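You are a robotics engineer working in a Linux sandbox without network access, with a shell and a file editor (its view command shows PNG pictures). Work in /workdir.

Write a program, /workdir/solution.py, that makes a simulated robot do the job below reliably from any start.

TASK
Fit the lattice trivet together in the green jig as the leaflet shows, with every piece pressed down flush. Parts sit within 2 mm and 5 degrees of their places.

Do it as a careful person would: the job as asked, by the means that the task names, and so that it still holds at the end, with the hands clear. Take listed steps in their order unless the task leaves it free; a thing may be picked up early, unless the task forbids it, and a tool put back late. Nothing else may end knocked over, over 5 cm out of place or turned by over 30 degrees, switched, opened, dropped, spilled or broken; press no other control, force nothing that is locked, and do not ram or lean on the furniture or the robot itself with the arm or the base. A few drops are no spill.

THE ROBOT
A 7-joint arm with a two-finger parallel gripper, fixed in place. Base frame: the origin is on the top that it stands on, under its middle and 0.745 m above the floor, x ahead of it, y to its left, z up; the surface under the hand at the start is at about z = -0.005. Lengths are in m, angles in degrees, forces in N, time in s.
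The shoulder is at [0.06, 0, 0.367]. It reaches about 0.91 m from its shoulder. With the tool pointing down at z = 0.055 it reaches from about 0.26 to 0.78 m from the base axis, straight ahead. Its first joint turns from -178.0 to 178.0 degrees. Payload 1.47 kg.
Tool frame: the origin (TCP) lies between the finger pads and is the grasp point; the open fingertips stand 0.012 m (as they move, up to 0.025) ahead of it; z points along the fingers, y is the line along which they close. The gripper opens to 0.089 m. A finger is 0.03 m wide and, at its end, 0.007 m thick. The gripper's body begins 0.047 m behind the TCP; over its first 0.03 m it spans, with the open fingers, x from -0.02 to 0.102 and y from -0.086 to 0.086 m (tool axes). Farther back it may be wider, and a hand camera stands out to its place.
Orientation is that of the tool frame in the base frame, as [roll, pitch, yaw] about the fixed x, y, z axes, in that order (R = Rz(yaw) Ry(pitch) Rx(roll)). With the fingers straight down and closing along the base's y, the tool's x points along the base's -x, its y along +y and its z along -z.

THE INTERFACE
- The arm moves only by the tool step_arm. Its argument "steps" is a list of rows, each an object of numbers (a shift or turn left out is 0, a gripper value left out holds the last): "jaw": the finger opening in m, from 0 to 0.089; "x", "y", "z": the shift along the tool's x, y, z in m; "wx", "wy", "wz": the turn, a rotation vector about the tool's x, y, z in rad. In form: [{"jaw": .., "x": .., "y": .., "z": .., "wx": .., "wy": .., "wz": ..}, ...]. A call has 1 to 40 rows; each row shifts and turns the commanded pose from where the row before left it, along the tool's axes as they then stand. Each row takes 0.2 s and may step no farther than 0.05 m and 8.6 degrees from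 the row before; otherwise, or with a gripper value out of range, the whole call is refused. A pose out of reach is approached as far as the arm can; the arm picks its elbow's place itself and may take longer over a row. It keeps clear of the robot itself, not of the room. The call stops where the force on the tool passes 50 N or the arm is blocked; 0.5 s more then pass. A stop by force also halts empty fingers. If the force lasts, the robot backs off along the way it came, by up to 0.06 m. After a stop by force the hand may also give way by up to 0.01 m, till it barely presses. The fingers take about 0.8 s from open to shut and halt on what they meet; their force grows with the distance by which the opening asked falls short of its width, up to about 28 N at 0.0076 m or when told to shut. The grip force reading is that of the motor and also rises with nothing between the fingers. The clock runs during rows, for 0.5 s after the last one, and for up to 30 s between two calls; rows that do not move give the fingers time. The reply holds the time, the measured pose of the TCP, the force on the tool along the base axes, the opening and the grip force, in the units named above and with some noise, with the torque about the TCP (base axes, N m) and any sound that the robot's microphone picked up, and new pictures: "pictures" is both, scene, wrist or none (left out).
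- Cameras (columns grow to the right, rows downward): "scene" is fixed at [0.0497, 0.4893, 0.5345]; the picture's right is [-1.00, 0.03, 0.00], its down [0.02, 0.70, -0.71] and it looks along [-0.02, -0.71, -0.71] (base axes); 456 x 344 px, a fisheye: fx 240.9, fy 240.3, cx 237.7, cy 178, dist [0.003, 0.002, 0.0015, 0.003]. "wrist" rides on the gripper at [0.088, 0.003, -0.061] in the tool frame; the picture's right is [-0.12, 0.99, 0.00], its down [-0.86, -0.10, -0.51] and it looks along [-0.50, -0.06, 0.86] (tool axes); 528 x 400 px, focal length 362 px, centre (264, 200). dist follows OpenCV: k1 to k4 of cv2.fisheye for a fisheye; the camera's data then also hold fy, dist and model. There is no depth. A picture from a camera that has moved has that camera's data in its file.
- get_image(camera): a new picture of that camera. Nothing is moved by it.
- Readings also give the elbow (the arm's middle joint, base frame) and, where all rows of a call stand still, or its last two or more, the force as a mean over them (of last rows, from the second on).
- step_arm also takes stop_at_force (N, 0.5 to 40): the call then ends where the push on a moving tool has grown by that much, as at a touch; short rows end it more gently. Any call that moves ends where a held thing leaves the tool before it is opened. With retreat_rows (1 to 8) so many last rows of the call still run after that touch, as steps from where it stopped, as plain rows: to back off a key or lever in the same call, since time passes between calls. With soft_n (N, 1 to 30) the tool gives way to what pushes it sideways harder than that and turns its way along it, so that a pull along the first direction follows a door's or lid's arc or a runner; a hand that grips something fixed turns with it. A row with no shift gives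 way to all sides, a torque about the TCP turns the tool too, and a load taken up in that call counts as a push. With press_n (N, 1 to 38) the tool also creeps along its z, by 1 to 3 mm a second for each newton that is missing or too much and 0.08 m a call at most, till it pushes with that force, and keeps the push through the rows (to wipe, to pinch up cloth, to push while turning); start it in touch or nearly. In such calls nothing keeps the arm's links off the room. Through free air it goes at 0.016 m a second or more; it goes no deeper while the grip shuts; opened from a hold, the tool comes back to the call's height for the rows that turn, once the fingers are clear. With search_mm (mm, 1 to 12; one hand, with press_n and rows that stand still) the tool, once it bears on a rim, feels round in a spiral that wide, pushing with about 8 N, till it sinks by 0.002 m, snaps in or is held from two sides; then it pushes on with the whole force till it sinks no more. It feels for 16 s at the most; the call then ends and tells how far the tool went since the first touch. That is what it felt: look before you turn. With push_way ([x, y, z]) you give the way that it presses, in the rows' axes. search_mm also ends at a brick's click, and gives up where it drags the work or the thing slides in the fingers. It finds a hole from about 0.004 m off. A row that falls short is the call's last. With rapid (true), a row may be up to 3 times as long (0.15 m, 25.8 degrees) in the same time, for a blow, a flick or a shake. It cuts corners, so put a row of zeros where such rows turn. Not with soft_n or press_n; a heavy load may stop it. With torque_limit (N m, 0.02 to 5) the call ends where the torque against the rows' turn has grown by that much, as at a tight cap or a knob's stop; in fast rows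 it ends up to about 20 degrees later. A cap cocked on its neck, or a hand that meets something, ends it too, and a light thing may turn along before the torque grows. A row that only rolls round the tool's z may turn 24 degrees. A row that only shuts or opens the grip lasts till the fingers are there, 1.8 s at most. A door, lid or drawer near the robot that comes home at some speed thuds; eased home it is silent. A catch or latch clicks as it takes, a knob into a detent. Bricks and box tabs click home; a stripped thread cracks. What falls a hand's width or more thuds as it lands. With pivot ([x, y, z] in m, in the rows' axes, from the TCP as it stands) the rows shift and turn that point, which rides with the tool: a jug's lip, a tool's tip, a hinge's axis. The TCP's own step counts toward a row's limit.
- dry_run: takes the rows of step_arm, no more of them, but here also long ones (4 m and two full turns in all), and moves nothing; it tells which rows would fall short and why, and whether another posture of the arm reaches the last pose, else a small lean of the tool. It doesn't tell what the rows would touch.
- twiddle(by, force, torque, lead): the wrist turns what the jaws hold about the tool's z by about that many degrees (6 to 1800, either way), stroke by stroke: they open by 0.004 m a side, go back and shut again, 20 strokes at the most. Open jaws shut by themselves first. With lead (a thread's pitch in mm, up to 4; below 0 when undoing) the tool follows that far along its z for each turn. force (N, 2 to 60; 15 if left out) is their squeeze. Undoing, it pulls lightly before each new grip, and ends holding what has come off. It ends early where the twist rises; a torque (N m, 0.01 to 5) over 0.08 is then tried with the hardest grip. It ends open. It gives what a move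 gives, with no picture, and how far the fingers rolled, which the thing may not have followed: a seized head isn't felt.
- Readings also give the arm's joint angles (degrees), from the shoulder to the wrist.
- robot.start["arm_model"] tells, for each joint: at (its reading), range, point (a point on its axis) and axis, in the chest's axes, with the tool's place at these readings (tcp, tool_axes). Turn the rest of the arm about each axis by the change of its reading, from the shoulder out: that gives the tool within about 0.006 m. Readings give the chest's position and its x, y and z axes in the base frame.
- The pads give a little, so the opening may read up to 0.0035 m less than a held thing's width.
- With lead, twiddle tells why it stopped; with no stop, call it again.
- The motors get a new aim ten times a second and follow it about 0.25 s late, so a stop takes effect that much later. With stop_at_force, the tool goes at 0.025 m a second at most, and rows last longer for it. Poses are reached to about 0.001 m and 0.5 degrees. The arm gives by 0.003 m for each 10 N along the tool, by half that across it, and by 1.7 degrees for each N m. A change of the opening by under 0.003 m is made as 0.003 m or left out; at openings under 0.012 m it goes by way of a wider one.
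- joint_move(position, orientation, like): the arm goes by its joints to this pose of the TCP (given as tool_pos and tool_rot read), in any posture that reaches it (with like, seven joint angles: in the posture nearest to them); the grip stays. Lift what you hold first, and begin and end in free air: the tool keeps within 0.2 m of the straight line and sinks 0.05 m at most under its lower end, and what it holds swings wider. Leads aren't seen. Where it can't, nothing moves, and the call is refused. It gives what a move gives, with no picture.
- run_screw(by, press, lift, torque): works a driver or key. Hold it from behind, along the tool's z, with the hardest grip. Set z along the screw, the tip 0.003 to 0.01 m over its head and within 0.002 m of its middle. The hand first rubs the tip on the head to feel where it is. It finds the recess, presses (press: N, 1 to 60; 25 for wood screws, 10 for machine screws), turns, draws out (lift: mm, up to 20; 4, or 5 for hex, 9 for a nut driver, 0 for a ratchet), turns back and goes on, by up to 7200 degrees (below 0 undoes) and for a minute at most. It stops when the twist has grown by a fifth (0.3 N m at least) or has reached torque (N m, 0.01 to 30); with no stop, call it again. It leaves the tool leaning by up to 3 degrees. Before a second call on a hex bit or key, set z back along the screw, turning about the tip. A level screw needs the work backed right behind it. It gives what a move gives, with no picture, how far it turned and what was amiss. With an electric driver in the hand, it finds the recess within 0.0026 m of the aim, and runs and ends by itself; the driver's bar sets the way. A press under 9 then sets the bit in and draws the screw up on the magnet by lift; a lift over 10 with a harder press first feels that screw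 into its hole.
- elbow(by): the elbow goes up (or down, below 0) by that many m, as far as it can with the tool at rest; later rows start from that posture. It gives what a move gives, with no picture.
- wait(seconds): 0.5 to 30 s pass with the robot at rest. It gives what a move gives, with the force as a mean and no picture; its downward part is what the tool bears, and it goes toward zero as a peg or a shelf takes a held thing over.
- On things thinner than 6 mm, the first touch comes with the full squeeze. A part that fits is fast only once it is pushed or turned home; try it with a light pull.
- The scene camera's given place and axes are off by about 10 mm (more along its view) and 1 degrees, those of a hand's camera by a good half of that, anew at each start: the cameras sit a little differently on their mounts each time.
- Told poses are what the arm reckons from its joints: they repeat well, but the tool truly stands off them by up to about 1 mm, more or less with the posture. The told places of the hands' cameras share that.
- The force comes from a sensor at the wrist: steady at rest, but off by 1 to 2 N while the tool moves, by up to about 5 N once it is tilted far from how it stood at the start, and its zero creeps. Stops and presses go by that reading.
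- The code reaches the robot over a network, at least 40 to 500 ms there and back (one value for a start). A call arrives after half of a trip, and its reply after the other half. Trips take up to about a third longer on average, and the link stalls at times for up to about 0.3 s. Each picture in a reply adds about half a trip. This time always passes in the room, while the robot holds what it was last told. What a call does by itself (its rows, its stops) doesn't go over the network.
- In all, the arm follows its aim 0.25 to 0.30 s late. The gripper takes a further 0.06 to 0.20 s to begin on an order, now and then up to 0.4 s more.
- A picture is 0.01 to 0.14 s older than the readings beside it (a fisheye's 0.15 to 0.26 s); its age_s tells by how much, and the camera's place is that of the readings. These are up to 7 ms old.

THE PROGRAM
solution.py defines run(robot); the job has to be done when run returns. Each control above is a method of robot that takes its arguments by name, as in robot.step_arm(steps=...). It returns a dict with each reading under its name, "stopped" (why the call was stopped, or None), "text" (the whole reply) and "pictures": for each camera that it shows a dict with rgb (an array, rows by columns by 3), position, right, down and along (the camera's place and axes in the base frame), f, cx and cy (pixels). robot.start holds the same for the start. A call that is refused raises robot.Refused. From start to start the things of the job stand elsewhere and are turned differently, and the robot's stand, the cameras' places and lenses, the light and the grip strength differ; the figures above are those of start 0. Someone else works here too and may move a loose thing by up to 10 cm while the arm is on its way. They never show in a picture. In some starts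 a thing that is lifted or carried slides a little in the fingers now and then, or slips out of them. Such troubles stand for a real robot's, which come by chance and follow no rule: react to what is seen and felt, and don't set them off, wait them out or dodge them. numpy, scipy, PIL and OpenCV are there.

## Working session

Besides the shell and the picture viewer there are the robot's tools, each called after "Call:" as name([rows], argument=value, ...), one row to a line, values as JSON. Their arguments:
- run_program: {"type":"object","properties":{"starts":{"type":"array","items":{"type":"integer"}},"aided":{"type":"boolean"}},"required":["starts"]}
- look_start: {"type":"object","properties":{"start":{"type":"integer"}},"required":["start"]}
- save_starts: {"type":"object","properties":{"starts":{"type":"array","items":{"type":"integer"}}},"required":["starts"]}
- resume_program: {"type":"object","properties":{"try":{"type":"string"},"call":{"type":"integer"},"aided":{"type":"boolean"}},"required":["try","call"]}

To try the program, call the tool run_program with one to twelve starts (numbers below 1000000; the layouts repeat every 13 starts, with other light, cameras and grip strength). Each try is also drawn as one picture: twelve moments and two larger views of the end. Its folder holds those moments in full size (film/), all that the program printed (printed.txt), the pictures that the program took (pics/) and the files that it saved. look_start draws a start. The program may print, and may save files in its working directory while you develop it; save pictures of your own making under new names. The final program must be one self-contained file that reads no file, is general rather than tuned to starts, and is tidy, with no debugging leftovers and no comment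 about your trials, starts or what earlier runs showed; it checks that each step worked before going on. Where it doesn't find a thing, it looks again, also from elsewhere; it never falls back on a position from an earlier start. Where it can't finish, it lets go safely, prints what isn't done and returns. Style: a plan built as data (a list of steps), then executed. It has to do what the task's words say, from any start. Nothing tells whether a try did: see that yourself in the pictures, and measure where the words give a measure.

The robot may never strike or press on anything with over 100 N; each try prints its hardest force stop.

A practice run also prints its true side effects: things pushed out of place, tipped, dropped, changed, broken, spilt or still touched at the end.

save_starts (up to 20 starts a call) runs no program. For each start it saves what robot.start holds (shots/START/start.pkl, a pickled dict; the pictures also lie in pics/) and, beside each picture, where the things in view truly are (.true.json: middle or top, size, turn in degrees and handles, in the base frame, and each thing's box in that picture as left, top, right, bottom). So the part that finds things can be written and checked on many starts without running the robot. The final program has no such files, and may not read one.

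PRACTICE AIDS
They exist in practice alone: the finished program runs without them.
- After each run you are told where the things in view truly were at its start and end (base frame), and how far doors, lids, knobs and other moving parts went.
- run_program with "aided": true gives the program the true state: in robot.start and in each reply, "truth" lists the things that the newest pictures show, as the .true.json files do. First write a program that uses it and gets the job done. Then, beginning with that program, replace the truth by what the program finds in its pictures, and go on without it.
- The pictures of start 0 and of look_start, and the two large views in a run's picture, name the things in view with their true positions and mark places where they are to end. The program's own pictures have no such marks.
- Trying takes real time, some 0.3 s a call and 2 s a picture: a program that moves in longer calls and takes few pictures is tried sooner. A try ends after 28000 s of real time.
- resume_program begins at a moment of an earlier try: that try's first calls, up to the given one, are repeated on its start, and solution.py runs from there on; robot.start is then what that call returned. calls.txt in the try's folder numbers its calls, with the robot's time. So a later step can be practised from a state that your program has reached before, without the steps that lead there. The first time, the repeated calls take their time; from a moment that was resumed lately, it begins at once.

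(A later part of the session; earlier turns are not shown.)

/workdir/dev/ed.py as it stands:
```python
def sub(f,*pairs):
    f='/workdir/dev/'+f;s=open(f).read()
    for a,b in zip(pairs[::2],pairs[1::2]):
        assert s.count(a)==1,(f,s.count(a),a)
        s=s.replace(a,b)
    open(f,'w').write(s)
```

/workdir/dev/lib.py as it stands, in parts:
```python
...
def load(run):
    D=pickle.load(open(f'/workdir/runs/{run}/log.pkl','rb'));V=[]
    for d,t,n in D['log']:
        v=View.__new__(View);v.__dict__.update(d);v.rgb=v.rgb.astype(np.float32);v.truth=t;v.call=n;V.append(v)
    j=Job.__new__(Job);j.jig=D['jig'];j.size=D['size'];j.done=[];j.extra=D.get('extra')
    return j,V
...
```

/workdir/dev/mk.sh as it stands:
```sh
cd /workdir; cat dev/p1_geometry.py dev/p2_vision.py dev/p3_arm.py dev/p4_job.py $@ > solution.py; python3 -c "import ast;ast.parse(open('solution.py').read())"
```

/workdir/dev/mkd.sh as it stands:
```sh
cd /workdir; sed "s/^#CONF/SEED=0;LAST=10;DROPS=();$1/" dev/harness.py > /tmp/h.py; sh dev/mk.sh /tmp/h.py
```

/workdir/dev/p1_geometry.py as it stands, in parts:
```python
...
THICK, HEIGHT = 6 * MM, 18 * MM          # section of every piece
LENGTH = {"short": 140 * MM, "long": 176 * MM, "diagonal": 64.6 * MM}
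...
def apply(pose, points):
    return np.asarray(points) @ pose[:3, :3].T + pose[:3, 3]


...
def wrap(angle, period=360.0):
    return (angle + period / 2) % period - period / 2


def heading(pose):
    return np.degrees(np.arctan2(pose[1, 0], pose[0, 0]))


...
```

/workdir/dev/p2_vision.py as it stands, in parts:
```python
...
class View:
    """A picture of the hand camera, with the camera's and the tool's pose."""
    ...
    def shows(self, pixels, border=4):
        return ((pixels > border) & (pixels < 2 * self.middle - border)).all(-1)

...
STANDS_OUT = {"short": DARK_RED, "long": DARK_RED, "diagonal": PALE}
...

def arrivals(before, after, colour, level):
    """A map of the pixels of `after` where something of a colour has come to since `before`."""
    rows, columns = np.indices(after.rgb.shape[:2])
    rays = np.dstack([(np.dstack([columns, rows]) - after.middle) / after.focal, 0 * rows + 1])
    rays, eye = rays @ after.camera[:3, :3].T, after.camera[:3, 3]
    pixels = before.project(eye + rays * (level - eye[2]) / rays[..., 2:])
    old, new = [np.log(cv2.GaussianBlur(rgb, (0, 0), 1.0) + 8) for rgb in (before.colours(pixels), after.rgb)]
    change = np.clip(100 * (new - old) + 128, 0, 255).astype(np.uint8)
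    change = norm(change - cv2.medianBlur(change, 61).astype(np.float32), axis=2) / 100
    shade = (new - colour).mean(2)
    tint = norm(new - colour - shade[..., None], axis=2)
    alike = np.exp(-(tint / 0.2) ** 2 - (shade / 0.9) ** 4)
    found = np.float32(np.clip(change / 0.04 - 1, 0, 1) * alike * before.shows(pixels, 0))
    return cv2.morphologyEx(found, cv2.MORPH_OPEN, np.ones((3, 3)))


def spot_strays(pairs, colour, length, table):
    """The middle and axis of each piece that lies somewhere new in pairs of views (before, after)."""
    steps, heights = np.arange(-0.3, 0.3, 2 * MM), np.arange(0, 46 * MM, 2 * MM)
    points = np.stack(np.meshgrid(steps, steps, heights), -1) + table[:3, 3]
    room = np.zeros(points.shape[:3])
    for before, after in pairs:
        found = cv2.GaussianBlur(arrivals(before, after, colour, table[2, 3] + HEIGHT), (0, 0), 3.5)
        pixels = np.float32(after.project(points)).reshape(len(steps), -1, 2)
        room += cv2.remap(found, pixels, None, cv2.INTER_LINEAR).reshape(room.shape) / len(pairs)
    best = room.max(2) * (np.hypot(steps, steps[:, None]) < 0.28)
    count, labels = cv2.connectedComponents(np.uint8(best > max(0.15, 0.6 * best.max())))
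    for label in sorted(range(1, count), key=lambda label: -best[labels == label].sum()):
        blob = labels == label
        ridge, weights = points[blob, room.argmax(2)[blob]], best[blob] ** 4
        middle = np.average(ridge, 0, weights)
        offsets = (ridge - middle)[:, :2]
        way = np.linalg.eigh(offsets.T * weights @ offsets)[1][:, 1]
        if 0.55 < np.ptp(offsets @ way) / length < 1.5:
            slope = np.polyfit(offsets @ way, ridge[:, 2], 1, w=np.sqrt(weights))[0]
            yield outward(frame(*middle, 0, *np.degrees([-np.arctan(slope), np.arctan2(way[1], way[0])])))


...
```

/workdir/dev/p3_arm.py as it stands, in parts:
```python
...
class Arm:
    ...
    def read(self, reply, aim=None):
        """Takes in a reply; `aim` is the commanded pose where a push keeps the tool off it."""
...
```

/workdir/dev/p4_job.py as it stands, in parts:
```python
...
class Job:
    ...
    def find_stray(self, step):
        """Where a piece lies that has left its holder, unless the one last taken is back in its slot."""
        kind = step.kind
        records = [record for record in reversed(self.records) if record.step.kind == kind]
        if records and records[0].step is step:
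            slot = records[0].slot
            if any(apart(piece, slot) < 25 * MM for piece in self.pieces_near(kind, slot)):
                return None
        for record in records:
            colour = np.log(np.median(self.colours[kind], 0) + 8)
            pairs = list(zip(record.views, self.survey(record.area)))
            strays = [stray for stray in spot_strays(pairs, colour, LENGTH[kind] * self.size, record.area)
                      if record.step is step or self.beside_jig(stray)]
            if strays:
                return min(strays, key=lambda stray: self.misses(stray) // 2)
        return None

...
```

Call:
run_program(starts=[221,222,224,225,226,228], aided=true)

```text
start 221: the program ran to its end; ended at 1862 s after 1311 calls; force stops 0; side effects: none; picture: runs/077_start221/film.png
truly, at the start (base frame, m): short trivet strip middle [0.699, -0.149, 0.014], turned -158.0 degrees; long trivet strip middle [0.712, -0.344, 0.014], turned 11.0 degrees; short trivet strip middle [0.716, -0.191, 0.014], turned -158.0 degrees; long trivet strip middle [0.72, -0.389, 0.014], turned 11.0 degrees; short trivet strip middle [0.71, -0.243, 0.014], turned -157.0 degrees; long trivet strip middle [0.729, -0.434, 0.014], turned 11.0 degrees; pale diagonal middle [0.311, -0.247, 0.014], turned -9.0 degrees; pale diagonal middle [0.303, -0.292, 0.014], turned -9.0 degrees; pale diagonal middle [0.296, -0.337, 0.014], turned -11.0 degrees; pale diagonal middle [0.289, -0.382, 0.014], turned 172.0 degrees; short strip holder middle [0.716, -0.191, 0.003], turned -158.0 degrees
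truly, at the end (base frame, m): short trivet strip middle [0.436, -0.351, 0.017], turned 94.0 degrees; long trivet strip middle [0.488, -0.348, 0.017], turned 4.0 degrees; short trivet strip middle [0.488, -0.348, 0.017], turned 94.0 degrees; long trivet strip middle [0.492, -0.401, 0.017], turned 4.0 degrees; short trivet strip middle [0.541, -0.345, 0.017], turned 94.0 degrees; long trivet strip middle [0.485, -0.295, 0.017], turned -176.0 degrees; pale diagonal middle [0.517, -0.373, 0.017], turned 49.0 degrees; pale diagonal middle [0.513, -0.32, 0.017], turned -42.0 degrees; pale diagonal middle [0.464, -0.376, 0.017], turned -41.0 degrees; pale diagonal middle [0.46, -0.324, 0.017], turned -132.0 degrees; leaflet middle [0.437, -0.553, 0.118], turned -175.0 degrees; diagonal holder middle [0.299, -0.32, 0.003], turned 171.0 degrees; long strip holder middle [0.719, -0.358, 0.003], turned -180.0 degrees; short strip holder middle [0.715, -0.19, 0.003], turned -158.0 degrees
long strip 1: the piece couldn't be stood on edge
long strip 1: the fingers found no hold where the piece lay
The trivet is fitted together and pressed flush.

start 222: the program ran to its end; ended at 2432 s after 1617 calls; force stops 0; side effects: none; picture: runs/077_start222/film.png
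truly, at the start (base frame, m): short trivet strip middle [0.649, -0.16, 0.012], turned 166.0 degrees; long trivet strip middle [0.742, -0.436, 0.012], turned -33.0 degrees; short trivet strip middle [0.638, -0.204, 0.012], turned 166.0 degrees; long trivet strip middle [0.717, -0.474, 0.012], turned -33.0 degrees; short trivet strip middle [0.627, -0.249, 0.012], turned 166.0 degrees; long trivet strip middle [0.692, -0.513, 0.012], turned -33.0 degrees; pale diagonal middle [0.263, -0.15, 0.012], turned -10.0 degrees; pale diagonal middle [0.255, -0.195, 0.012], turned -10.0 degrees; pale diagonal middle [0.247, -0.24, 0.012], turned -10.0 degrees; pale diagonal middle [0.24, -0.286, 0.012], turned -10.0 degrees; short strip holder middle [0.638, -0.204, 0.0], turned 166.0 degrees; diagonal holder middle [0.251, -0.218, 0.0], turned 170.0 degrees
truly, at the end (base frame, m): short trivet strip middle [0.388, -0.397, 0.014], turned -93.0 degrees; long trivet strip middle [0.442, -0.4, 0.014], turned -3.0 degrees; short trivet strip middle [0.442, -0.4, 0.014], turned 87.0 degrees; long trivet strip middle [0.438, -0.454, 0.014], turned -3.0 degrees; short trivet strip middle [0.495, -0.403, 0.014], turned 87.0 degrees; long trivet strip middle [0.445, -0.347, 0.014], turned -3.0 degrees; pale diagonal middle [0.467, -0.429, 0.014], turned -138.0 degrees; pale diagonal middle [0.47, -0.375, 0.014], turned -49.0 degrees; pale diagonal middle [0.413, -0.426, 0.014], turned -48.0 degrees; pale diagonal middle [0.417, -0.373, 0.014], turned 42.0 degrees; leaflet middle [0.354, -0.611, 0.116], turned 179.0 degrees; diagonal holder middle [0.251, -0.218, 0.0], turned 170.0 degrees; short strip holder middle [0.638, -0.204, 0.0], turned 166.0 degrees; long strip holder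 middle [0.758, -0.414, 0.0], turned 147.0 degrees
short strip 1: the arm stopped: stopped in row 9: the held thing left the tool; the commanded pose is now the measured one
short strip 1: the fingers found no hold where the piece lay
long strip 3: no such piece was found
long strip 3: the fingers found no hold where the piece lay
long strip 3: the arm stopped: stopped in row 10: the held thing left the tool; the commanded pose is now the measured one
long strip 3: the piece is out of reach
long strip 3: the piece is out of reach
diagonal 1: the arm stopped: stopped in row 6: the held thing left the tool; the commanded pose is now the measured one
The trivet is fitted together and pressed flush.

start 224: the program ran to its end; ended at 1664 s after 1201 calls; force stops 0; side effects: none; picture: runs/077_start224/film.png
truly, at the start (base frame, m): short trivet strip middle [0.6, -0.118, 0.018], turned 164.0 degrees; long trivet strip middle [0.678, -0.414, 0.018], turned 6.0 degrees; short trivet strip middle [0.588, -0.16, 0.018], turned 164.0 degrees; long trivet strip middle [0.683, -0.458, 0.018], turned 6.0 degrees; short trivet strip middle [0.576, -0.203, 0.018], turned 164.0 degrees; long trivet strip middle [0.688, -0.502, 0.018], turned 6.0 degrees; short strip holder middle [0.588, -0.16, 0.008], turned 164.0 degrees; diagonal holder middle [0.206, -0.351, 0.008], turned 133.0 degrees; leaflet middle [0.334, -0.598, 0.127], turned -178.0 degrees; long strip holder middle [0.683, -0.458, 0.008], turned -174.0 degrees
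truly, at the end (base frame, m): short trivet strip middle [0.459, -0.392, 0.02], turned 89.0 degrees; long trivet strip middle [0.592, -0.41, 0.003], turned -100.0 degrees; short trivet strip middle [0.408, -0.391, 0.02], turned -91.0 degrees; long trivet strip middle [0.459, -0.392, 0.02], turned -1.0 degrees; short trivet strip middle [0.509, -0.393, 0.02], turned 89.0 degrees; long trivet strip middle [0.457, -0.443, 0.02], turned -1.0 degrees; pale diagonal middle [0.254, -0.306, 0.018], turned -47.0 degrees; pale diagonal middle [0.222, -0.336, 0.018], turned -47.0 degrees; pale diagonal middle [0.19, -0.367, 0.018], turned -47.0 degrees; pale diagonal middle [0.158, -0.397, 0.018], turned -47.0 degrees
short strip 3: the piece isn't seen standing the right way up
long strip 3: no such piece was found
long strip 3: the fingers found no hold where the piece lay
long strip 3: the piece is out of reach
long strip 3: the piece is out of reach
long strip 3: the piece is out of reach
long strip 3: the piece is out of reach
long strip 3: the piece is out of reach
long strip 3: the piece is out of reach
long strip 3: the piece is out of reach
long strip 3: the piece is out of reach
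long strip 3: the piece is out of reach
long strip 3: the piece is out of reach
long strip 3: the piece is out of reach
long strip 3: the piece is out of reach
long strip 3: the piece is out of reach
long strip 3: the piece is out of reach
Stopped: long strip 3 couldn't be fitted. Not done: long strip 3, diagonal 1, diagonal 2, diagonal 3, diagonal 4.

start 225: the program ran to its end; ended at 1717 s after 1298 calls; force stops 0; side effects: none; picture: runs/077_start225/film.png
truly, at the start (base frame, m): short trivet strip middle [0.163, 0.613, 0.017], turned -76.0 degrees; long trivet strip middle [0.406, 0.678, 0.017], turned 77.0 degrees; short trivet strip middle [0.205, 0.623, 0.017], turned -76.0 degrees; long trivet strip middle [0.448, 0.668, 0.017], turned 77.0 degrees; short trivet strip middle [0.247, 0.633, 0.017], turned -76.0 degrees; long trivet strip middle [0.49, 0.658, 0.017], turned 77.0 degrees; pale diagonal middle [0.188, 0.207, 0.017], turned 76.0 degrees; pale diagonal middle [0.23, 0.197, 0.017], turned 76.0 degrees; pale diagonal middle [0.272, 0.187, 0.017], turned 76.0 degrees; pale diagonal middle [0.314, 0.177, 0.017], turned 76.0 degrees; short strip holder middle [0.205, 0.623, 0.007], turned -76.0 degrees; diagonal holder middle [0.251, 0.192, 0.007], turned -104.0 degrees
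truly, at the end (base frame, m): short trivet strip middle [0.365, 0.355, 0.019], turned 177.0 degrees; long trivet strip middle [0.368, 0.405, 0.019], turned -93.0 degrees; short trivet strip middle [0.368, 0.405, 0.019], turned 177.0 degrees; long trivet strip middle [0.418, 0.402, 0.019], turned 87.0 degrees; short trivet strip middle [0.37, 0.455, 0.019], turned -3.0 degrees; long trivet strip middle [0.318, 0.407, 0.019], turned 87.0 degrees; pale diagonal middle [0.394, 0.429, 0.019], turned 132.0 degrees; pale diagonal middle [0.344, 0.431, 0.019], turned 42.0 degrees; pale diagonal middle [0.392, 0.379, 0.019], turned 43.0 degrees; pale diagonal middle [0.342, 0.381, 0.019], turned 132.0 degrees; leaflet middle [0.576, 0.354, 0.122], turned -96.0 degrees; diagonal holder middle [0.252, 0.192, 0.007], turned -104.0 degrees; short strip holder middle [0.205, 0.623, 0.007], turned -76.0 degrees; long strip holder middle [0.449, 0.668, 0.007], turned -103.0 degrees
long strip 1: the piece couldn't be stood on edge
long strip 1: the fingers found no hold where the piece lay
The trivet is fitted together and pressed flush.

start 226: the program ran to its end; ended at 1860 s after 1202 calls; force stops 0; side effects: none; picture: runs/077_start226/film.png
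truly, at the start (base frame, m): short trivet strip middle [0.602, -0.087, 0.014], turned -157.0 degrees; long trivet strip middle [0.729, -0.269, 0.014], turned 3.0 degrees; short trivet strip middle [0.608, -0.132, 0.014], turned -157.0 degrees; long trivet strip middle [0.732, -0.311, 0.014], turned 3.0 degrees; short trivet strip middle [0.635, -0.165, 0.014], turned -157.0 degrees; long trivet strip middle [0.734, -0.354, 0.014], turned 3.0 degrees; short strip holder middle [0.618, -0.126, 0.003], turned -157.0 degrees
truly, at the end (base frame, m): short trivet strip middle [0.45, -0.334, 0.015], turned 96.0 degrees; long trivet strip middle [0.499, -0.329, 0.015], turned 6.0 degrees; short trivet strip middle [0.499, -0.329, 0.015], turned 96.0 degrees; long trivet strip middle [0.504, -0.378, 0.015], turned 6.0 degrees; short trivet strip middle [0.548, -0.323, 0.015], turned -84.0 degrees; long trivet strip middle [0.493, -0.28, 0.015], turned 6.0 degrees; pale diagonal middle [0.526, -0.351, 0.015], turned 51.0 degrees; pale diagonal middle [0.521, -0.302, 0.015], turned -39.0 degrees; pale diagonal middle [0.477, -0.357, 0.015], turned -38.0 degrees; pale diagonal middle [0.472, -0.307, 0.015], turned 52.0 degrees; leaflet middle [0.426, -0.55, 0.126], turned -177.0 degrees; long strip holder middle [0.731, -0.311, 0.003], turned -176.0 degrees; short strip holder middle [0.618, -0.127, 0.003], turned -156.0 degrees; diagonal holder middle [0.243, -0.323, 0.003], turned 176.0 degrees
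The trivet is fitted together and pressed flush.

start 228: the program ran to its end; ended at 2111 s after 1234 calls; force stops 0; side effects: none; picture: runs/077_start228/film.png
truly, at the start (base frame, m): short trivet strip middle [0.572, 0.397, 0.011], turned -171.0 degrees; long trivet strip middle [0.816, 0.203, 0.011], turned 14.0 degrees; short trivet strip middle [0.578, 0.355, 0.011], turned -171.0 degrees; long trivet strip middle [0.826, 0.163, 0.011], turned 14.0 degrees; short trivet strip middle [0.584, 0.314, 0.011], turned -171.0 degrees; long trivet strip middle [0.837, 0.122, 0.011], turned 14.0 degrees; pale diagonal middle [0.318, 0.121, 0.011], turned 36.0 degrees; pale diagonal middle [0.342, 0.087, 0.011], turned 36.0 degrees; pale diagonal middle [0.367, 0.053, 0.011], turned 36.0 degrees; pale diagonal middle [0.391, 0.019, 0.011], turned 36.0 degrees; diagonal holder middle [0.355, 0.07, 0.001], turned -144.0 degrees; leaflet middle [0.7, -0.143, 0.118], turned -144.0 degrees; worn sleeve middle [0.248, -0.13, 0.03], turned -167.0 degrees
truly, at the end (base frame, m): short trivet strip middle [0.656, 0.099, 0.013], turned -50.0 degrees; long trivet strip middle [0.618, 0.068, 0.013], turned -140.0 degrees; short trivet strip middle [0.618, 0.068, 0.013], turned 130.0 degrees; long trivet strip middle [0.649, 0.031, 0.013], turned 40.0 degrees; short trivet strip middle [0.581, 0.037, 0.013], turned 130.0 degrees; long trivet strip middle [0.587, 0.106, 0.013], turned 40.0 degrees; pale diagonal middle [0.653, 0.065, 0.013], turned 85.0 degrees; pale diagonal middle [0.622, 0.103, 0.013], turned -5.0 degrees; pale diagonal middle [0.615, 0.034, 0.013], turned -5.0 degrees; pale diagonal middle [0.584, 0.071, 0.013],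 turned 85.0 degrees; leaflet middle [0.7, -0.143, 0.118], turned -144.0 degrees; diagonal holder middle [0.355, 0.07, 0.001], turned -144.0 degrees; long strip holder middle [0.826, 0.163, 0.001], turned -166.0 degrees; short strip holder middle [0.578, 0.355, 0.001], turned -171.0 degrees; worn sleeve middle [0.248, -0.13, 0.03], turned -167.0 degrees
The trivet is fitted together and pressed flush.
```

```bash
cd /workdir && awk '/===== long strip 3/,0' runs/077_start224/out.txt | grep -v "^ view\|measure seated" | head -50 | cut -c1-150; echo; awk '/===== long strip 3/,/===== diag/' runs/077_start222/out.txt | grep "stray\|pinch\|^long\|drawn\|INJECT\|hold " | cut -c1-150;  python3 - <<'E'
import pickle,numpy as np
D=pickle.load(open('/workdir/runs/077_start222/log.pkl','rb'));p=None
for e in D['log']:
    for t in e[1] or []:
        if t['name']=='long strip holder' and (p is None or np.linalg.norm(np.subtract(t['centre'],p))>0.003): p=t['centre'];print(e[2],p,t['yaw'])
E
```

```text
===== long strip 3 call 771
  measure upright long [-4.66 -3.7   0.04  0.    1.5 ] sup 0.40 ends 0.38 n 124 TRUE [ -0.9  -5.3 -15.9] yaw 0 tilt 90
  measure upright long [-3.1   0.14 -0.01  0.   -2.97] sup 0.18 ends 0.25 n 124 TRUE [ -0.7  -4.3 -15.9] yaw 5 tilt 90
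  measure upright long [-1.35  2.11 -0.01  0.   -0.48] sup 0.48 ends 0.50 n 124 TRUE [-156.7  164.3    1.1] yaw -45 tilt 0
  measure upright long [-0.17 -0.14  0.01  0.   -0.64] sup 0.48 ends 0.50 n 124 TRUE [-157.1  235.1    1.1] yaw -44 tilt 0
  measure upright long [-1.6   3.49 -0.01  0.   -0.63] sup 0.51 ends 0.50 n 124 TRUE [-155.9  165.7    1.1] yaw -44 tilt 0
  measure upright long [-2.51 -1.4   0.01  0.   -0.71] sup 0.44 ends 0.50 n 124 TRUE [-156.2  237.2    1.1] yaw -44 tilt 0
  measure upright long [-6.05 -0.32 -0.01  0.   -3.44] sup 0.20 ends 0.50 n 124 TRUE [  2.7  -2.5 -15.9] yaw 5 tilt 90
  measure upright long [-4.21  4.71 -0.02  0.   -0.18] sup 0.46 ends 0.50 n 124 TRUE [  1.3  -9.2 -15.9] yaw 0 tilt 90
  measure upright long [-2.88 -0.01 -0.01  0.   -3.33] sup 0.27 ends 0.50 n 124 TRUE [ -2.8  -0.8 -15.9] yaw 5 tilt 90
  measure upright long [-1.73  1.29 -0.01  0.   -0.65] sup 0.43 ends 0.50 n 124 TRUE [-155.3  161.7    1.1] yaw -44 tilt 0
  measure upright long [-1.68 -0.29 -0.01  0.   -0.67] sup 0.51 ends 0.50 n 124 TRUE [-155.3  233.3    1.1] yaw -44 tilt 0
  measure upright long [-1.11  3.45  0.01  0.   -0.63] sup 0.52 ends 0.50 n 124 TRUE [-157.   164.9    1.1] yaw -44 tilt 0
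  measure upright long [-1.03 -0.41  0.01  0.   -0.63] sup 0.45 ends 0.50 n 124 TRUE [-156.9  236.7    1.1] yaw -44 tilt 0
long strip 3: no such piece was found
  stray (array([225.39, -78.54,   1.24]), array([-0.  ,  7.96, -4.1 ]), 'TRUE [-93.4  57.8 -23.5] yaw 85 tilt 90')
  lower reach_down 2 left 3.2 off [ 0.15 -0.58] F [-1.2  -0.01  3.3 ] T [0.01 0.07 0.02] call 859
  pinch False w 0.0 call 862
  lower reach_down 2 left 2.2 off [ 0.12 -0.28] F [-1.03  1.31  2.8 ] T [0.09 0.07 0.03] call 867
  pinch False w 0.0 call 870
  lower reach_down 2 left -2.7 off [ 0.02 -0.4 ] F [-0.16  0.69  2.3 ] T [0.05 0.15 0.03] call 878
  pinch False w 0.0 call 881
  lower reach_down 2 left -5.5 off [0.32 0.74] F [ 0.6   0.06 -0.6 ] T [-0.02  0.07  0.02] call 889
  pinch False w 0.0 call 892
  lower reach_down 2 left 3.5 off [ 0.13 -0.38] F [-1.11  0.1   4.4 ] T [0.12 0.12 0.05] call 898
  lower free_side 5 left 1.0 off [ 0.27 -0.78] F [-1.51  0.06  4.9 ] T [0.13 0.08 0.05] call 902
  lower reach_down 2 left 2.7 off [ 0.03 -0.39] F [-1.52  1.26  4.8 ] T [0.09 0.11 0.03] call 909
  lower draw_clear 2 left 2.0 off [ 0.44 -0.46] F [-1.63  1.36  4.6 ] T [0.07 0.11 0.02] call 912
   !! 913 out of reach, approached as far as the arm can: row 8 (row 8: the arm is stretched; short by 0.004 m and 0.0 d
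  drawn call 913
long strip 3: the fingers found no hold where the piece lay
  stray (array([229.95, -72.87,   5.43]), array([ 0.  ,  3.8 , 53.01]), 'TRUE [ -9.8 112.  -15.2] yaw 28 tilt 90')
long strip 3: the piece is out of reach
  stray (array([230.3 , -71.73,   5.33]), array([   0.  ,   -2.4 , -120.19]), 'TRUE [  -2.  -112.2  -14.4] yaw 21 tilt 90')
long strip 3: the piece is out of reach
  stray (array([229.87, -73.31,   4.77]), array([ 0.  ,  4.21, 48.5 ]), 'TRUE [-18.1 111.1 -15.2] yaw 33 tilt 90')
long strip 3: the piece is out of reach
  stray (array([229.34, -71.73,   5.24]), array([   0.  ,   -1.71, -119.14]), 'TRUE [  -4.4 -111.3  -14.2] yaw 20 tilt 90')
long strip 3: the piece is out of reach
  stray (array([230.91, -75.04,   4.84]), array([-0.  ,  5.14, 45.65]), 'TRUE [-22.8 111.9 -16.1] yaw 36 tilt 90')
long strip 3: the piece is out of reach
  stray (array([229.69, -72.33,   5.89]), array([ 0.  ,  3.56, 53.62]), 'TRUE [ -8.9 111.6 -15.6] yaw 28 tilt 90')
long strip 3: the piece is out of reach
  stray (array([230.01, -72.83,   5.01]), array([   0.  ,   -2.5 , -123.46]), 'TRUE [   3.3 -112.5  -14.3] yaw 25 tilt 90')
long strip 3: the piece is out of reach
  stray (array([229.26, -71.4 ,   4.55]), array([   0.  ,   -0.81, -118.1 ]), 'TRUE [  -5.9 -111.   -13.6] yaw 19 tilt 90')
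long strip 3: the piece is out of reach
  stray (array([229.48, -73.01,   4.99]), array([   0.  ,   -2.44, -124.23]), 'TRUE [   4.4 -112.1  -14.3] yaw 25 tilt 90')
long strip 3: the piece is out of reach
  stray (array([228.71, -72.43,   4.85]), array([   0.  ,   -2.27, -122.61]), 'TRUE [   1.3 -111.2  -14. ] yaw 24 tilt 90')

long strip 3: no such piece was found
  stray (array([287.03, -33.18,   1.24]), array([  0.  ,   0.37, -29.87]), 'TRUE [  2.1 -50.5   6.4] yaw 1 tilt 90')
  pinch False w 0.0 call 883
  pinch False w 0.0 call 892
  pinch False w 0.0 call 901
  pinch False w 0.0 call 910
  drawn call 932
long strip 3: the fingers found no hold where the piece lay
  stray (array([288.57, -42.27,   8.25]), array([  0.  ,   2.45, -28.09]), 'TRUE [ 1.4  1.7 -0.6] yaw -0 tilt 90')
  pinch (array([-1.64, -1.04, 27.87]), array([179.55, -28.55,  -0.01])) w 0.0184 call 964
long strip 3: the arm stopped: stopped in row 10: the held thing left the tool; the commanded pose is now the measured one
  stray (array([197.99,  25.08,   4.74]), array([  0.  ,  -1.34, -24.07]), 'TRUE [-9.1  1.   1.1] yaw 1 tilt 90')
  pinch (array([-1.35, -0.02, 20.96]), array([-179.9 ,    1.34,    0.04])) w 0.0184 call 997
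  pinch (array([-0.56,  0.15, 23.46]), array([179.7 ,   0.  ,   0.16])) w 0.0184 call 1025
  pinch (array([-0.4 , -0.02, 24.38]), array([-180.  ,   -0.1 ,   -0.24])) w 0.0065 call 1046
  hold [-26.5    0.    14.83] [180.   0.   0.] w 0.0059 27.0 call 1070
   INJECT 0.3223236205312523 call 1071
long strip 3: the arm stopped: injected drop
  stray (array([326.62,  16.83,   3.63]), array([  0.  ,  -3.76, -81.95]), 'TRUE [ -29.8 -325.1    7.9] yaw 82 tilt 0')
long strip 3: the piece is out of reach
  stray (array([327.34,  14.99,   4.41]), array([  0.  ,  -4.52, -84.72]), 'TRUE [ -15.9 -326.7    6.5] yaw 85 tilt 0')
long strip 3: the piece is out of reach
  stray (array([ -5.04, 133.84,   1.51]), array([ 0.  , -1.78, -1.96]), 'TRUE [-3.8  0.9 -4.8] yaw 0 tilt 0')
  pinch (array([-0.35, -0.3 , 20.29]), array([-179.1 ,    2.18,    0.05])) w 0.0059 call 1141
  hold [-26.23   0.    14.94] [180.    0.2   0. ] w 0.0059 27.6 call 1160
19 [0.717, -0.474, 0.0] 147.0
605 [0.727, -0.449, 0.0] 147.0
940 [0.757, -0.415, 0.0] 147.0
```

```bash
cd /workdir && for s in 224 222; do awk '/===== long strip 1/,/===== long strip 3/' runs/077_start$s/out.txt | grep "stray\|pinch\|^long\|drawn\|INJECT\|hold \|=====" | cut -c1-150; done; cat > /tmp/sv.py <<'E'
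import pickle,numpy as np,sys,cv2
exec(open('/workdir/dev/p1_geometry.py').read()+open('/workdir/dev/p2_vision.py').read())
def V(d):
    v=View.__new__(View);v.__dict__.update(d);v.rgb=v.rgb.astype(np.float32);return v
D=pickle.load(open(f'/workdir/runs/{sys.argv[1]}/log.pkl','rb'))
print([(i,e['kind'],e['done']) for i,e in enumerate(D['extra'])][:8])
e=D['extra'][int(sys.argv[2])];R=[]
for b,a in zip(e['before'],e['after']):
    b,a=V(D['log'][b][0]),V(D['log'][a][0]);m=arrivals(b,a,e['colour'],e['area'][2,3]+HEIGHT)
    R.append(np.hstack([b.rgb,a.rgb,np.dstack([m*255]*3)]))
cv2.imwrite('/tmp/m.png',np.vstack(R)[...,::-1].astype(np.uint8));print(np.exp(e['colour'])-8)
E
python3 /tmp/sv.py 077_start224 3
```

```text
===== long strip 1 call 509
  hold [26.2   0.   19.42] [180.   -6.2   0. ] w 0.0061 27.2 call 526
  hold [-22.68   0.    12.52] [180.  -11.8   0. ] w 0.0061 27.0 call 556
   INJECT 0.4951981453268045 call 557
long strip 1: the arm stopped: injected drop
  stray None
  hold [25.79  0.   18.92] [180.   -5.9   0. ] w 0.0061 27.1 call 612
===== long strip 2 call 666
  hold [25.4   0.   24.48] [180. -14.   0.] w 0.0061 27.0 call 690
===== long strip 3 call 771
===== long strip 1 call 579
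  hold [26.26  0.   26.44] [180.  -17.9   0. ] w 0.0059 27.5 call 595
  hold [27.32  0.   24.08] [180. -14.   0.] w 0.0059 27.7 call 625
   INJECT 0.4565881733185406 call 626
long strip 1: the arm stopped: injected drop
  stray (array([185.73,  -3.47,  13.  ]), array([  0.  ,   1.72, -16.1 ]), 'TRUE [-37.6   2.4   0.5] yaw 2 tilt 1')
  pinch (array([-0.02, -0.01, 19.3 ]), array([179.6 ,  -1.73,  -0.23])) w 0.0059 call 664
  hold [-26.75   0.    14.09] [180.   -0.1   0. ] w 0.0059 27.5 call 689
===== long strip 2 call 733
  hold [26.87  0.   27.47] [180.  -17.8   0. ] w 0.0059 27.7 call 758
===== long strip 3 call 796
[(0, 'short', 0), (1, 'short', 2), (2, 'short', 2), (3, 'long', 3), (4, 'long', 5), (5, 'long', 5), (6, 'long', 5), (7, 'long', 5)]
[98.64648  71.07522  45.915035]
```

View /tmp/m.png

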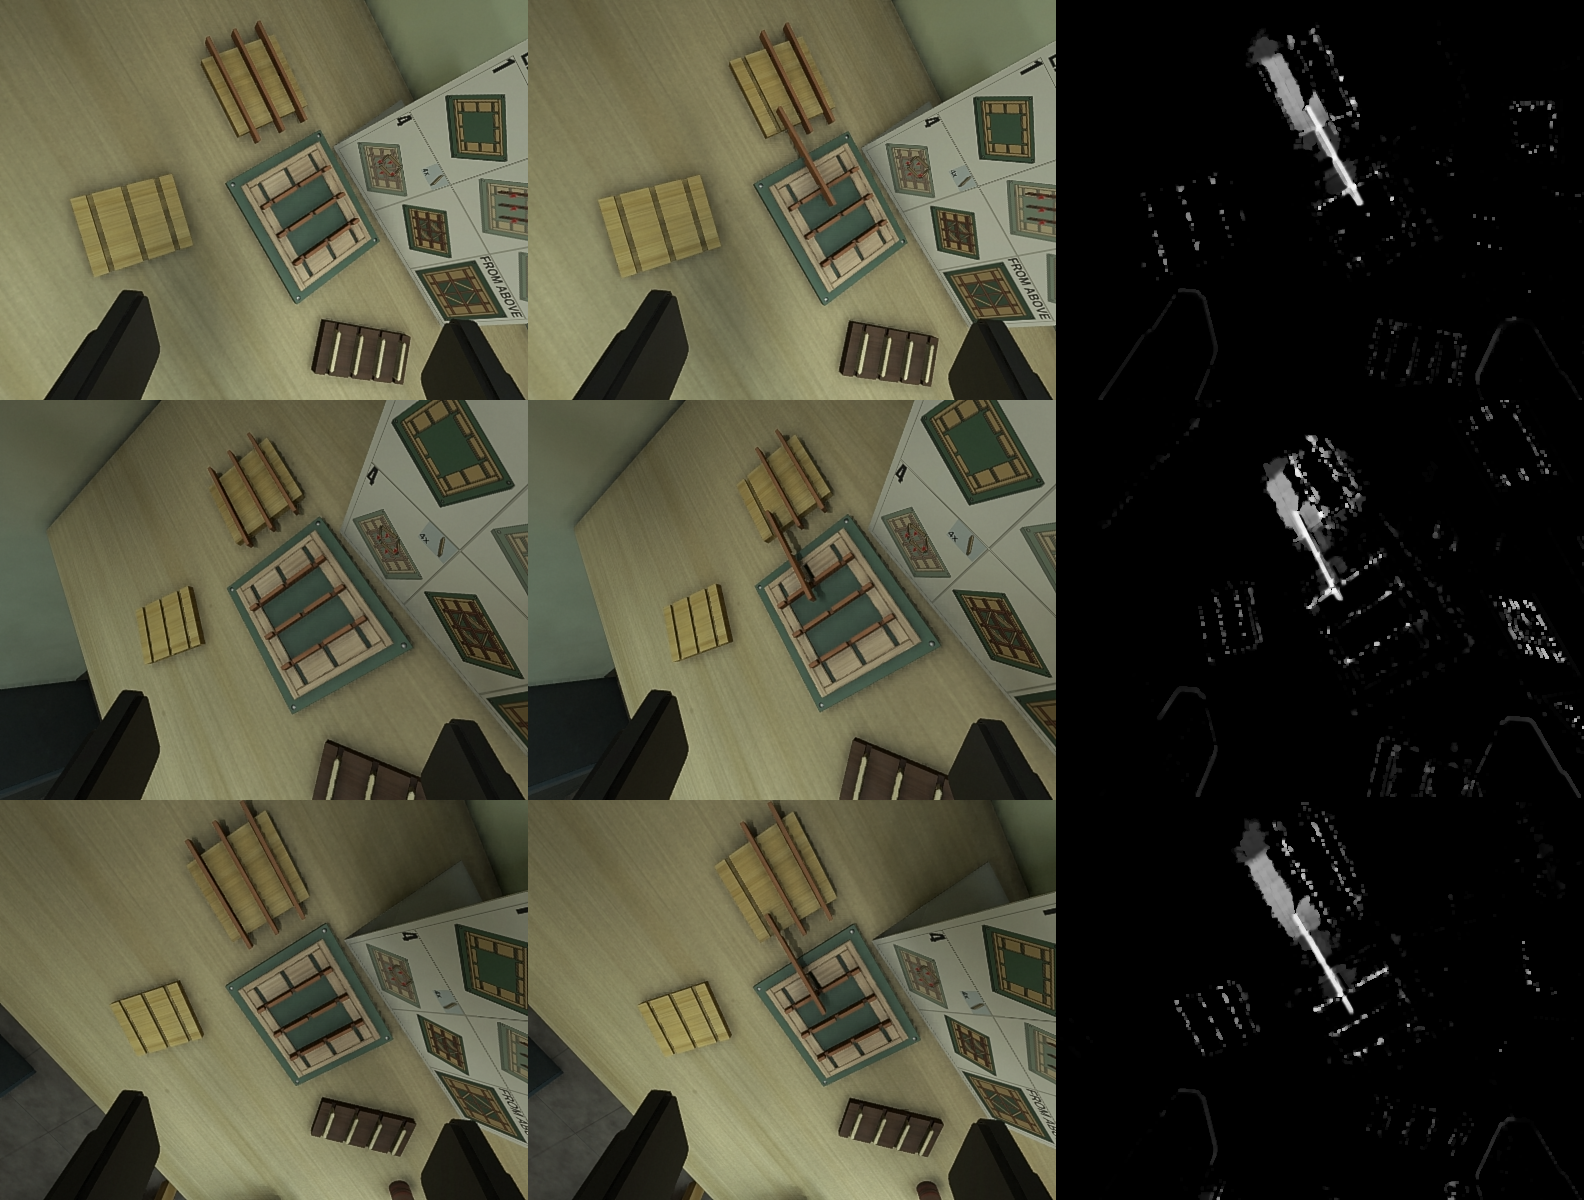

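```bash
cd /workdir && python3 - <<'E'
import pickle,numpy as np
D=pickle.load(open('/workdir/runs/077_start222/log.pkl','rb'));p=None
for e in D['log']:
    if 580<e[2]<830:
        q=[(t['centre'],t['tilt']) for t in e[1] if t['name']=='long trivet strip' and t['centre'][0]>0.66]
        if q and q!=p: print(e[2],q);p=q
E
cat > dev/strayset.py <<'E'
import pickle,glob,numpy as np
NM={'short':'short trivet strip','long':'long trivet strip','diagonal':'pale diagonal'}
C=[]
for f in sorted(glob.glob('/workdir/runs/0[4-9]*/log.pkl')):
    D=pickle.load(open(f,'rb'));last=None
    if not isinstance(D,dict): continue
    for i,e in enumerate(D.get('extra',[])):
        if len(e['before'])!=3: continue
        B=[D['log'][k] for k in e['before']];A=[D['log'][k] for k in e['after']]
        if max(np.abs(a[0]['told']-b[0]['told']).max() for a,b in zip(A,B))>0.03: continue
        def P(L): return {tuple(t['centre']):t for v in L for t in v[1] or [] if t['name']==NM[e['kind']]}
        b=P(B);new=[t for c,t in P(A).items() if all(np.linalg.norm(np.subtract(c,o))>0.012 for o in b)]
        if not new: continue
        key=np.array(new[0]['centre'])
        if last is not None and np.linalg.norm(key-last)<0.006: continue
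        last=key
        C.append(dict(e,name=f.split('/')[-2]+':%d'%i,pairs=[(b[0],a[0]) for a,b in zip(A,B)],true=new,size=D['size']))
pickle.dump(C,open('/tmp/strays.pkl','wb'));print(len(C),[sum(c['kind']==k for c in C) for k in NM])
E
python3 dev/strayset.py; ls -la /tmp/strays.pkl; free -g | head -2; df -h /workdir | tail -1
```

```text
584 [([0.742, -0.436, 0.012], 0), ([0.717, -0.474, 0.012], 0), ([0.692, -0.513, 0.012], 0)]
605 [([0.744, -0.404, 0.012], 0), ([0.727, -0.45, 0.012], 0), ([0.702, -0.489, 0.012], 0)]
636 [([0.727, -0.45, 0.012], 0), ([0.702, -0.489, 0.012], 0)]
682 [([0.727, -0.45, 0.012], 0), ([0.699, -0.495, 0.012], 90)]
762 [([0.699, -0.495, 0.012], 90)]
258 [60, 65, 133]
-rw-r--r-- 1 agent agent 794043936 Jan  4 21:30 /tmp/strays.pkl
               total        used        free      shared  buff/cache   available
Mem:               3           0           1           0           2           3
/dev/vda        252G   12G   70G  15% /
```

```bash
cd /workdir && cat > dev/strayeval.py <<'E'
import pickle,numpy as np,sys,cv2
cv2.setNumThreads(1)
exec(open('/workdir/dev/p1_geometry.py').read()+open('/workdir/dev/p2_vision.py').read())
def V(d):
    v=View.__new__(View);v.__dict__.update(d);v.rgb=v.rgb.astype(np.float32);return v
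def call(c,pairs): return list(spot_strays(pairs,c['colour'],LENGTH[c['kind']]*c['size'],c['area']))
if len(sys.argv)>2: exec(open(sys.argv[2]).read())
C=pickle.load(open('/tmp/strays.pkl','rb'));C=[c for c in C if (c['kind']=='diagonal')==(sys.argv[1]=='d')]
S=dict(ok=0,none=0,wrong=0,extra=0);E=[];bad=[]
for c in C:
    KIND=c['kind']
    R=call(c,[(V(b),V(a)) for b,a in c['pairs']])
    def err(r):
        o=[np.r_[abs(apply(inv(r),t['centre']))*1e3,abs(wrap(t['yaw']-heading(r),180))] for t in c['true']]
        return min(o,key=lambda e:e[:2].sum())
    G=[(lambda e:e[0]<0.3*LENGTH[KIND]*1e3 and e[1]<8 and e[3]<15)(err(r)) for r in R]
    k='none' if not R else 'ok' if G[0] else 'wrong';S[k]+=1;S['extra']+=len(G)-sum(G)
    if k=='ok': E.append(err(R[0]))
    else: bad.append(c['name'].replace('_start','/')+KIND[0]+(str(err(R[0]).round().astype(int)) if R else '-'))
print(S,'mean',np.mean(E,0).round(1),'p95',np.percentile(E,95,axis=0).round(1));print(' '.join(bad))
E
export OMP_NUM_THREADS=1; (time python3 dev/strayeval.py s) 2>&1 | grep -v "^$\|user\|sys" & python3 dev/strayeval.py d; wait
python3 - <<'E'
import pickle,numpy as np
C=pickle.load(open('/tmp/strays.pkl','rb'));seen=set()
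for c in C:
    k=c['name'].split(':')[0][9:]+c['kind'][0]
    if c['kind']!='diagonal' and k not in seen and c['name'][:3]>='059': seen.add(k);print(k,(np.exp(c['colour'])-8).round().astype(int).tolist(),'%.1f'%(c['colour']@[7,-9.4,1.4]),end='; ')
E
```

```text
{'ok': 122, 'none': 1, 'wrong': 2, 'extra': np.int64(15)} mean [7.6 1.5 2.8 0.5] p95 [27.9  3.9  5.8  1.5]
076/221:4l[225 172  28   8] 077/224:3l- 077/224:4l[226  12  25   4]
real	0m53.965s
{'ok': 128, 'none': 0, 'wrong': 5, 'extra': np.int64(28)} mean [1.6 1.6 2.3 2.4] p95 [4.6 4.3 6.4 8.1]
054/3:4d[10  9 10 19] 062/208:6d[1 9 3 1] 062/211:0d[12 20 15 40] 062/211:2d[0 8 5 1] 066/206:0d[ 6  6 13 20]
200s [71, 54, 44] -2.7; 200l [53, 38, 28] -2.2; 201s [45, 32, 18] -2.2; 201l [37, 25, 12] -2.0; 202s [105, 69, 48] -2.0; 202l [62, 40, 24] -1.8; 203s [114, 79, 58] -2.5; 203l [70, 48, 31] -2.2; 204s [101, 70, 47] -2.5; 204l [79, 53, 33] -2.3; 205s [50, 38, 25] -2.7; 205l [77, 57, 37] -2.8; 5s [87, 62, 39] -2.6; 207s [105, 69, 44] -2.2; 215s [102, 69, 49] -2.3; 217s [72, 55, 49] -2.6; 214s [44, 26, 16] -1.0; 214l [80, 48, 33] -1.3; 218s [75, 51, 44] -1.9; 218l [61, 40, 32] -1.5; 219s [141, 77, 64] -0.7; 219l [93, 48, 38] -0.3; 220s [112, 81, 69] -2.6; 220l [89, 64, 52] -2.5; 221s [84, 54, 38] -1.8; 221l [57, 37, 24] -1.7; 222s [57, 42, 27] -2.5; 222l [63, 46, 28] -2.7; 223s [67, 44, 30] -1.8; 223l [71, 43, 30] -1.3; 224s [97, 71, 47] -2.9; 224l [99, 71, 46] -2.8; 225s [63, 49, 35] -2.9; 225l [76, 57, 40] -2.8; 226s [75, 50, 37] -1.9; 226l [95, 62, 44] -1.9; 228s [74, 54, 42] -2.5; 228l [82, 59, 46] -2.4; 
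```

```bash
cd /workdir && export OMP_NUM_THREADS=1; mk(){ python3 - "$1" "$2" <<'E'
import sys
s=open('/workdir/dev/p2_vision.py').read();s=s[s.index('def arrivals'):s.index('def spot_strays')]
s=s.replace("    found = np.float32(","    W=STANDS_OUT[KIND];alike*="+sys.argv[2]+"\n    found = np.float32(")
open('/tmp/v%s.py'%sys.argv[1],'w').write(s)
E
}; mk 1 "np.clip(2+(new-colour)@W/0.6,0,1)"; mk 2 "np.clip(0.5+(new-old)@W/0.4,0,1)"; mk 3 "np.clip(1+(new-old)@W/0.5,0,1)"; mk 4 "np.clip(2+(new-colour)@W/0.7,0,1)*np.clip(1+(new-old)@W/0.5,0,1)"
for p in "1 2" "3 4"; do for v in $p; do (python3 dev/strayeval.py s /tmp/v$v.py | sed "s/^/v$v /") & done; wait; done; for v in 3 4; do (python3 dev/strayeval.py d /tmp/v$v.py | sed "s/^/v$v /" | cut -c1-500) & done; wait
```

```text
v2 {'ok': 125, 'none': 0, 'wrong': 0, 'extra': np.int64(1)} mean [7.7 1.5 2.8 0.6] p95 [24.3  3.9  5.8  1.6]
v2 
v1 {'ok': 121, 'none': 4, 'wrong': 0, 'extra': np.int64(0)} mean [6.6 1.2 2.3 0.4] p95 [17.6  3.1  5.4  1.2]
v1 054/3:0l- 059/200:2l- 076/214:3l- 076/222:0s-
v3 {'ok': 125, 'none': 0, 'wrong': 0, 'extra': np.int64(1)} mean [7.8 1.6 2.9 0.6] p95 [27.2  4.   6.2  2. ]
v3 
v4 {'ok': 124, 'none': 1, 'wrong': 0, 'extra': np.int64(0)} mean [6.4 1.3 2.4 0.4] p95 [16.5  3.1  5.5  1.1]
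v4 076/214:3l-
v3 {'ok': 131, 'none': 0, 'wrong': 2, 'extra': np.int64(17)} mean [2.1 1.  3.7 2. ] p95 [5.8 3.2 7.7 5.1]
v3 062/211:0d[ 0 20 31 21] 073/213:4d[222 226  11  10]
v4 {'ok': 131, 'none': 0, 'wrong': 2, 'extra': np.int64(6)} mean [2.1 1.  3.6 2. ] p95 [5.8 3.5 7.7 4.6]
v4 062/211:0d[ 1 22 30 15] 073/213:4d[215 237   6  12]
```

```bash
cd /workdir && export OMP_NUM_THREADS=1; python3 - <<'E'
exec(open('/workdir/dev/ed.py').read())
sub('p2_vision.py',
'''def arrivals(before, after, colour, level):
    """A map of the pixels of `after` where something of a colour has come to since `before`."""''',
'''def arrivals(before, after, kind, colour, level):
    """A map of the pixels of `after` where something of a piece's colour has come to since `before`."""''',
'''    found = np.float32(np.clip(change / 0.04 - 1, 0, 1) * alike * before.shows(pixels, 0))
''','''    uncovered = np.clip((old - new) @ STANDS_OUT[kind] / 0.5, 0, 1)
    found = np.float32(np.clip(change / 0.04 - 1, 0, 1) * alike * (1 - uncovered) * before.shows(pixels, 0))
''',
'def spot_strays(pairs, colour, length, table):','def spot_strays(pairs, kind, colour, size, table):',
'arrivals(before, after, colour, table','arrivals(before, after, kind, colour, table',
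'np.ptp(offsets @ way) / length <','np.ptp(offsets @ way) / (LENGTH[kind] * size) <')
sub('p4_job.py','spot_strays(pairs, colour, LENGTH[kind] * self.size, record.area)','spot_strays(pairs, kind, colour, self.size, record.area)')
sub('strayeval.py',"spot_strays(pairs,c['colour'],LENGTH[c['kind']]*c['size'],c['area'])","spot_strays(pairs,c['kind'],c['colour'],c['size'],c['area'])",
"if R else '-'))","+str(np.int8(G)) if R else '-'))")
E
python3 dev/strayeval.py s & python3 dev/strayeval.py d; wait; for s in 221 225; do grep -B5 -A12 "couldn't be stood" runs/077_start$s/out.txt | grep -v "^ view\|measure" | cut -c1-150; done;  grep -B5 -A12 "couldn't be stood" runs/076_start223/out.txt | grep -v "^ view\|measure" | cut -c1-150; cat runs/07[367]*/out.txt | grep -c tipped
```

```text
{'ok': 125, 'none': 0, 'wrong': 0, 'extra': np.int64(1)} mean [7.8 1.6 2.9 0.6] p95 [27.2  4.   6.2  2. ]

{'ok': 131, 'none': 0, 'wrong': 2, 'extra': np.int64(17)} mean [2.1 1.  3.7 2. ] p95 [5.8 3.2 7.7 5.1]
062/211:0d[ 0 20 31 21][0 0 0] 073/213:4d[222 226  11  10][0]
  lower reach_down 2 left -2.2 off [ 0.63 -0.19] F [-1.75  0.82  4.7 ] T [0.12 0.04 0.  ] call 493
  pinch (array([-0.73, -0.32, 23.03]), array([-179.7 ,   -0.  ,    0.86])) w 0.0185 call 496
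  lower bring_down 2 left 1.8 off [ 0.   -0.54] F [-1.12  1.    4.8 ] T [ 0.02  0.15 -0.03] call 506
  lower reach_down 2 left -0.2 off [-0.15 -0.43] F [-0.74  0.85  2.8 ] T [-0.03  0.1  -0.03] call 514
  pinch False w 0.0 call 517
long strip 1: the piece couldn't be stood on edge
  stray (array([ -2.72, 112.57,  -6.  ]), array([ 0.  , -0.84, -2.56]), 'TRUE [-1.2  0.7 -3.2] yaw -0 tilt 90')
  lower reach_down 2 left 6.3 off [-0.14 -0.64] F [-0.9   0.02  6.4 ] T [-0.14  0.06  0.01] call 550
  pinch False w 0.0283 call 552
  lower reach_down 2 left -2.3 off [-0.13 -0.15] F [-0.66  1.57  5.2 ] T [0.04 0.06 0.01] call 539
  pinch (array([ 0.21, -0.24, 22.54]), array([180.  ,   0.1 ,  -0.12])) w 0.0173 call 542
  lower bring_down 2 left 2.2 off [ 0.44 -0.83] F [-1.25  0.84  4.6 ] T [-0.03 -0.09  0.04] call 552
  lower reach_down 2 left -0.2 off [ 0.38 -0.64] F [-1.64  0.72  4.5 ] T [-0.1   0.04 -0.02] call 561
  pinch False w 0.0 call 564
long strip 1: the piece couldn't be stood on edge
  stray (array([  5.16, 104.71,  -5.64]), array([-0.  , -0.72, -0.39]), 'TRUE [-3.2  1.7 -3.1] yaw 0 tilt 90')
  lower reach_down 2 left 6.3 off [ 0.36 -0.28] F [-0.53  0.47  2.4 ] T [-0.06  0.07 -0.02] call 595
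  pinch False w 0.0283 call 597
  lower reach_down 2 left 5.2 off [-0.02 -0.6 ] F [-2.3  -0.03  5.7 ] T [-0.16  0.   -0.06] call 605
  pinch (array([-0.41, -0.11, 22.33]), array([179.9 ,  -0.  ,  -0.24])) w 0.0185 call 645
  lower bring_down 2 left 2.0 off [ 0.52 -1.32] F [-0.8   0.81  5.  ] T [ 0.05  0.26 -0.07] call 655
  lower reach_down 2 left -0.3 off [0.11 0.4 ] F [-1.2  -0.03  2.5 ] T [ 0.13  0.01 -0.03] call 663
  pinch False w 0.0 call 666
long strip 1: the piece couldn't be stood on edge
  stray (array([  1.73, 112.38,   0.35]), array([ 0.  , -0.46,  0.35]), 'TRUE [-1.9 -7.  -3.3] yaw -0 tilt 0')
  lower reach_down 2 left 0.1 off [0.84 0.53] F [-0.68 -0.27  2.2 ] T [ 0.09  0.03 -0.02] call 698
  pinch (array([-1.38,  0.49, 25.75]), array([-179.8 ,    0.36,    0.01])) w 0.0059 call 701
51
```

```bash
cd /workdir && rm /tmp/strays.pkl; sh dev/mkd.sh "LAST=10;DROPS=(1,3,4,7,9);SEED=4"; awk 'length>120' dev/p*.py
```

```text
(no output)
```

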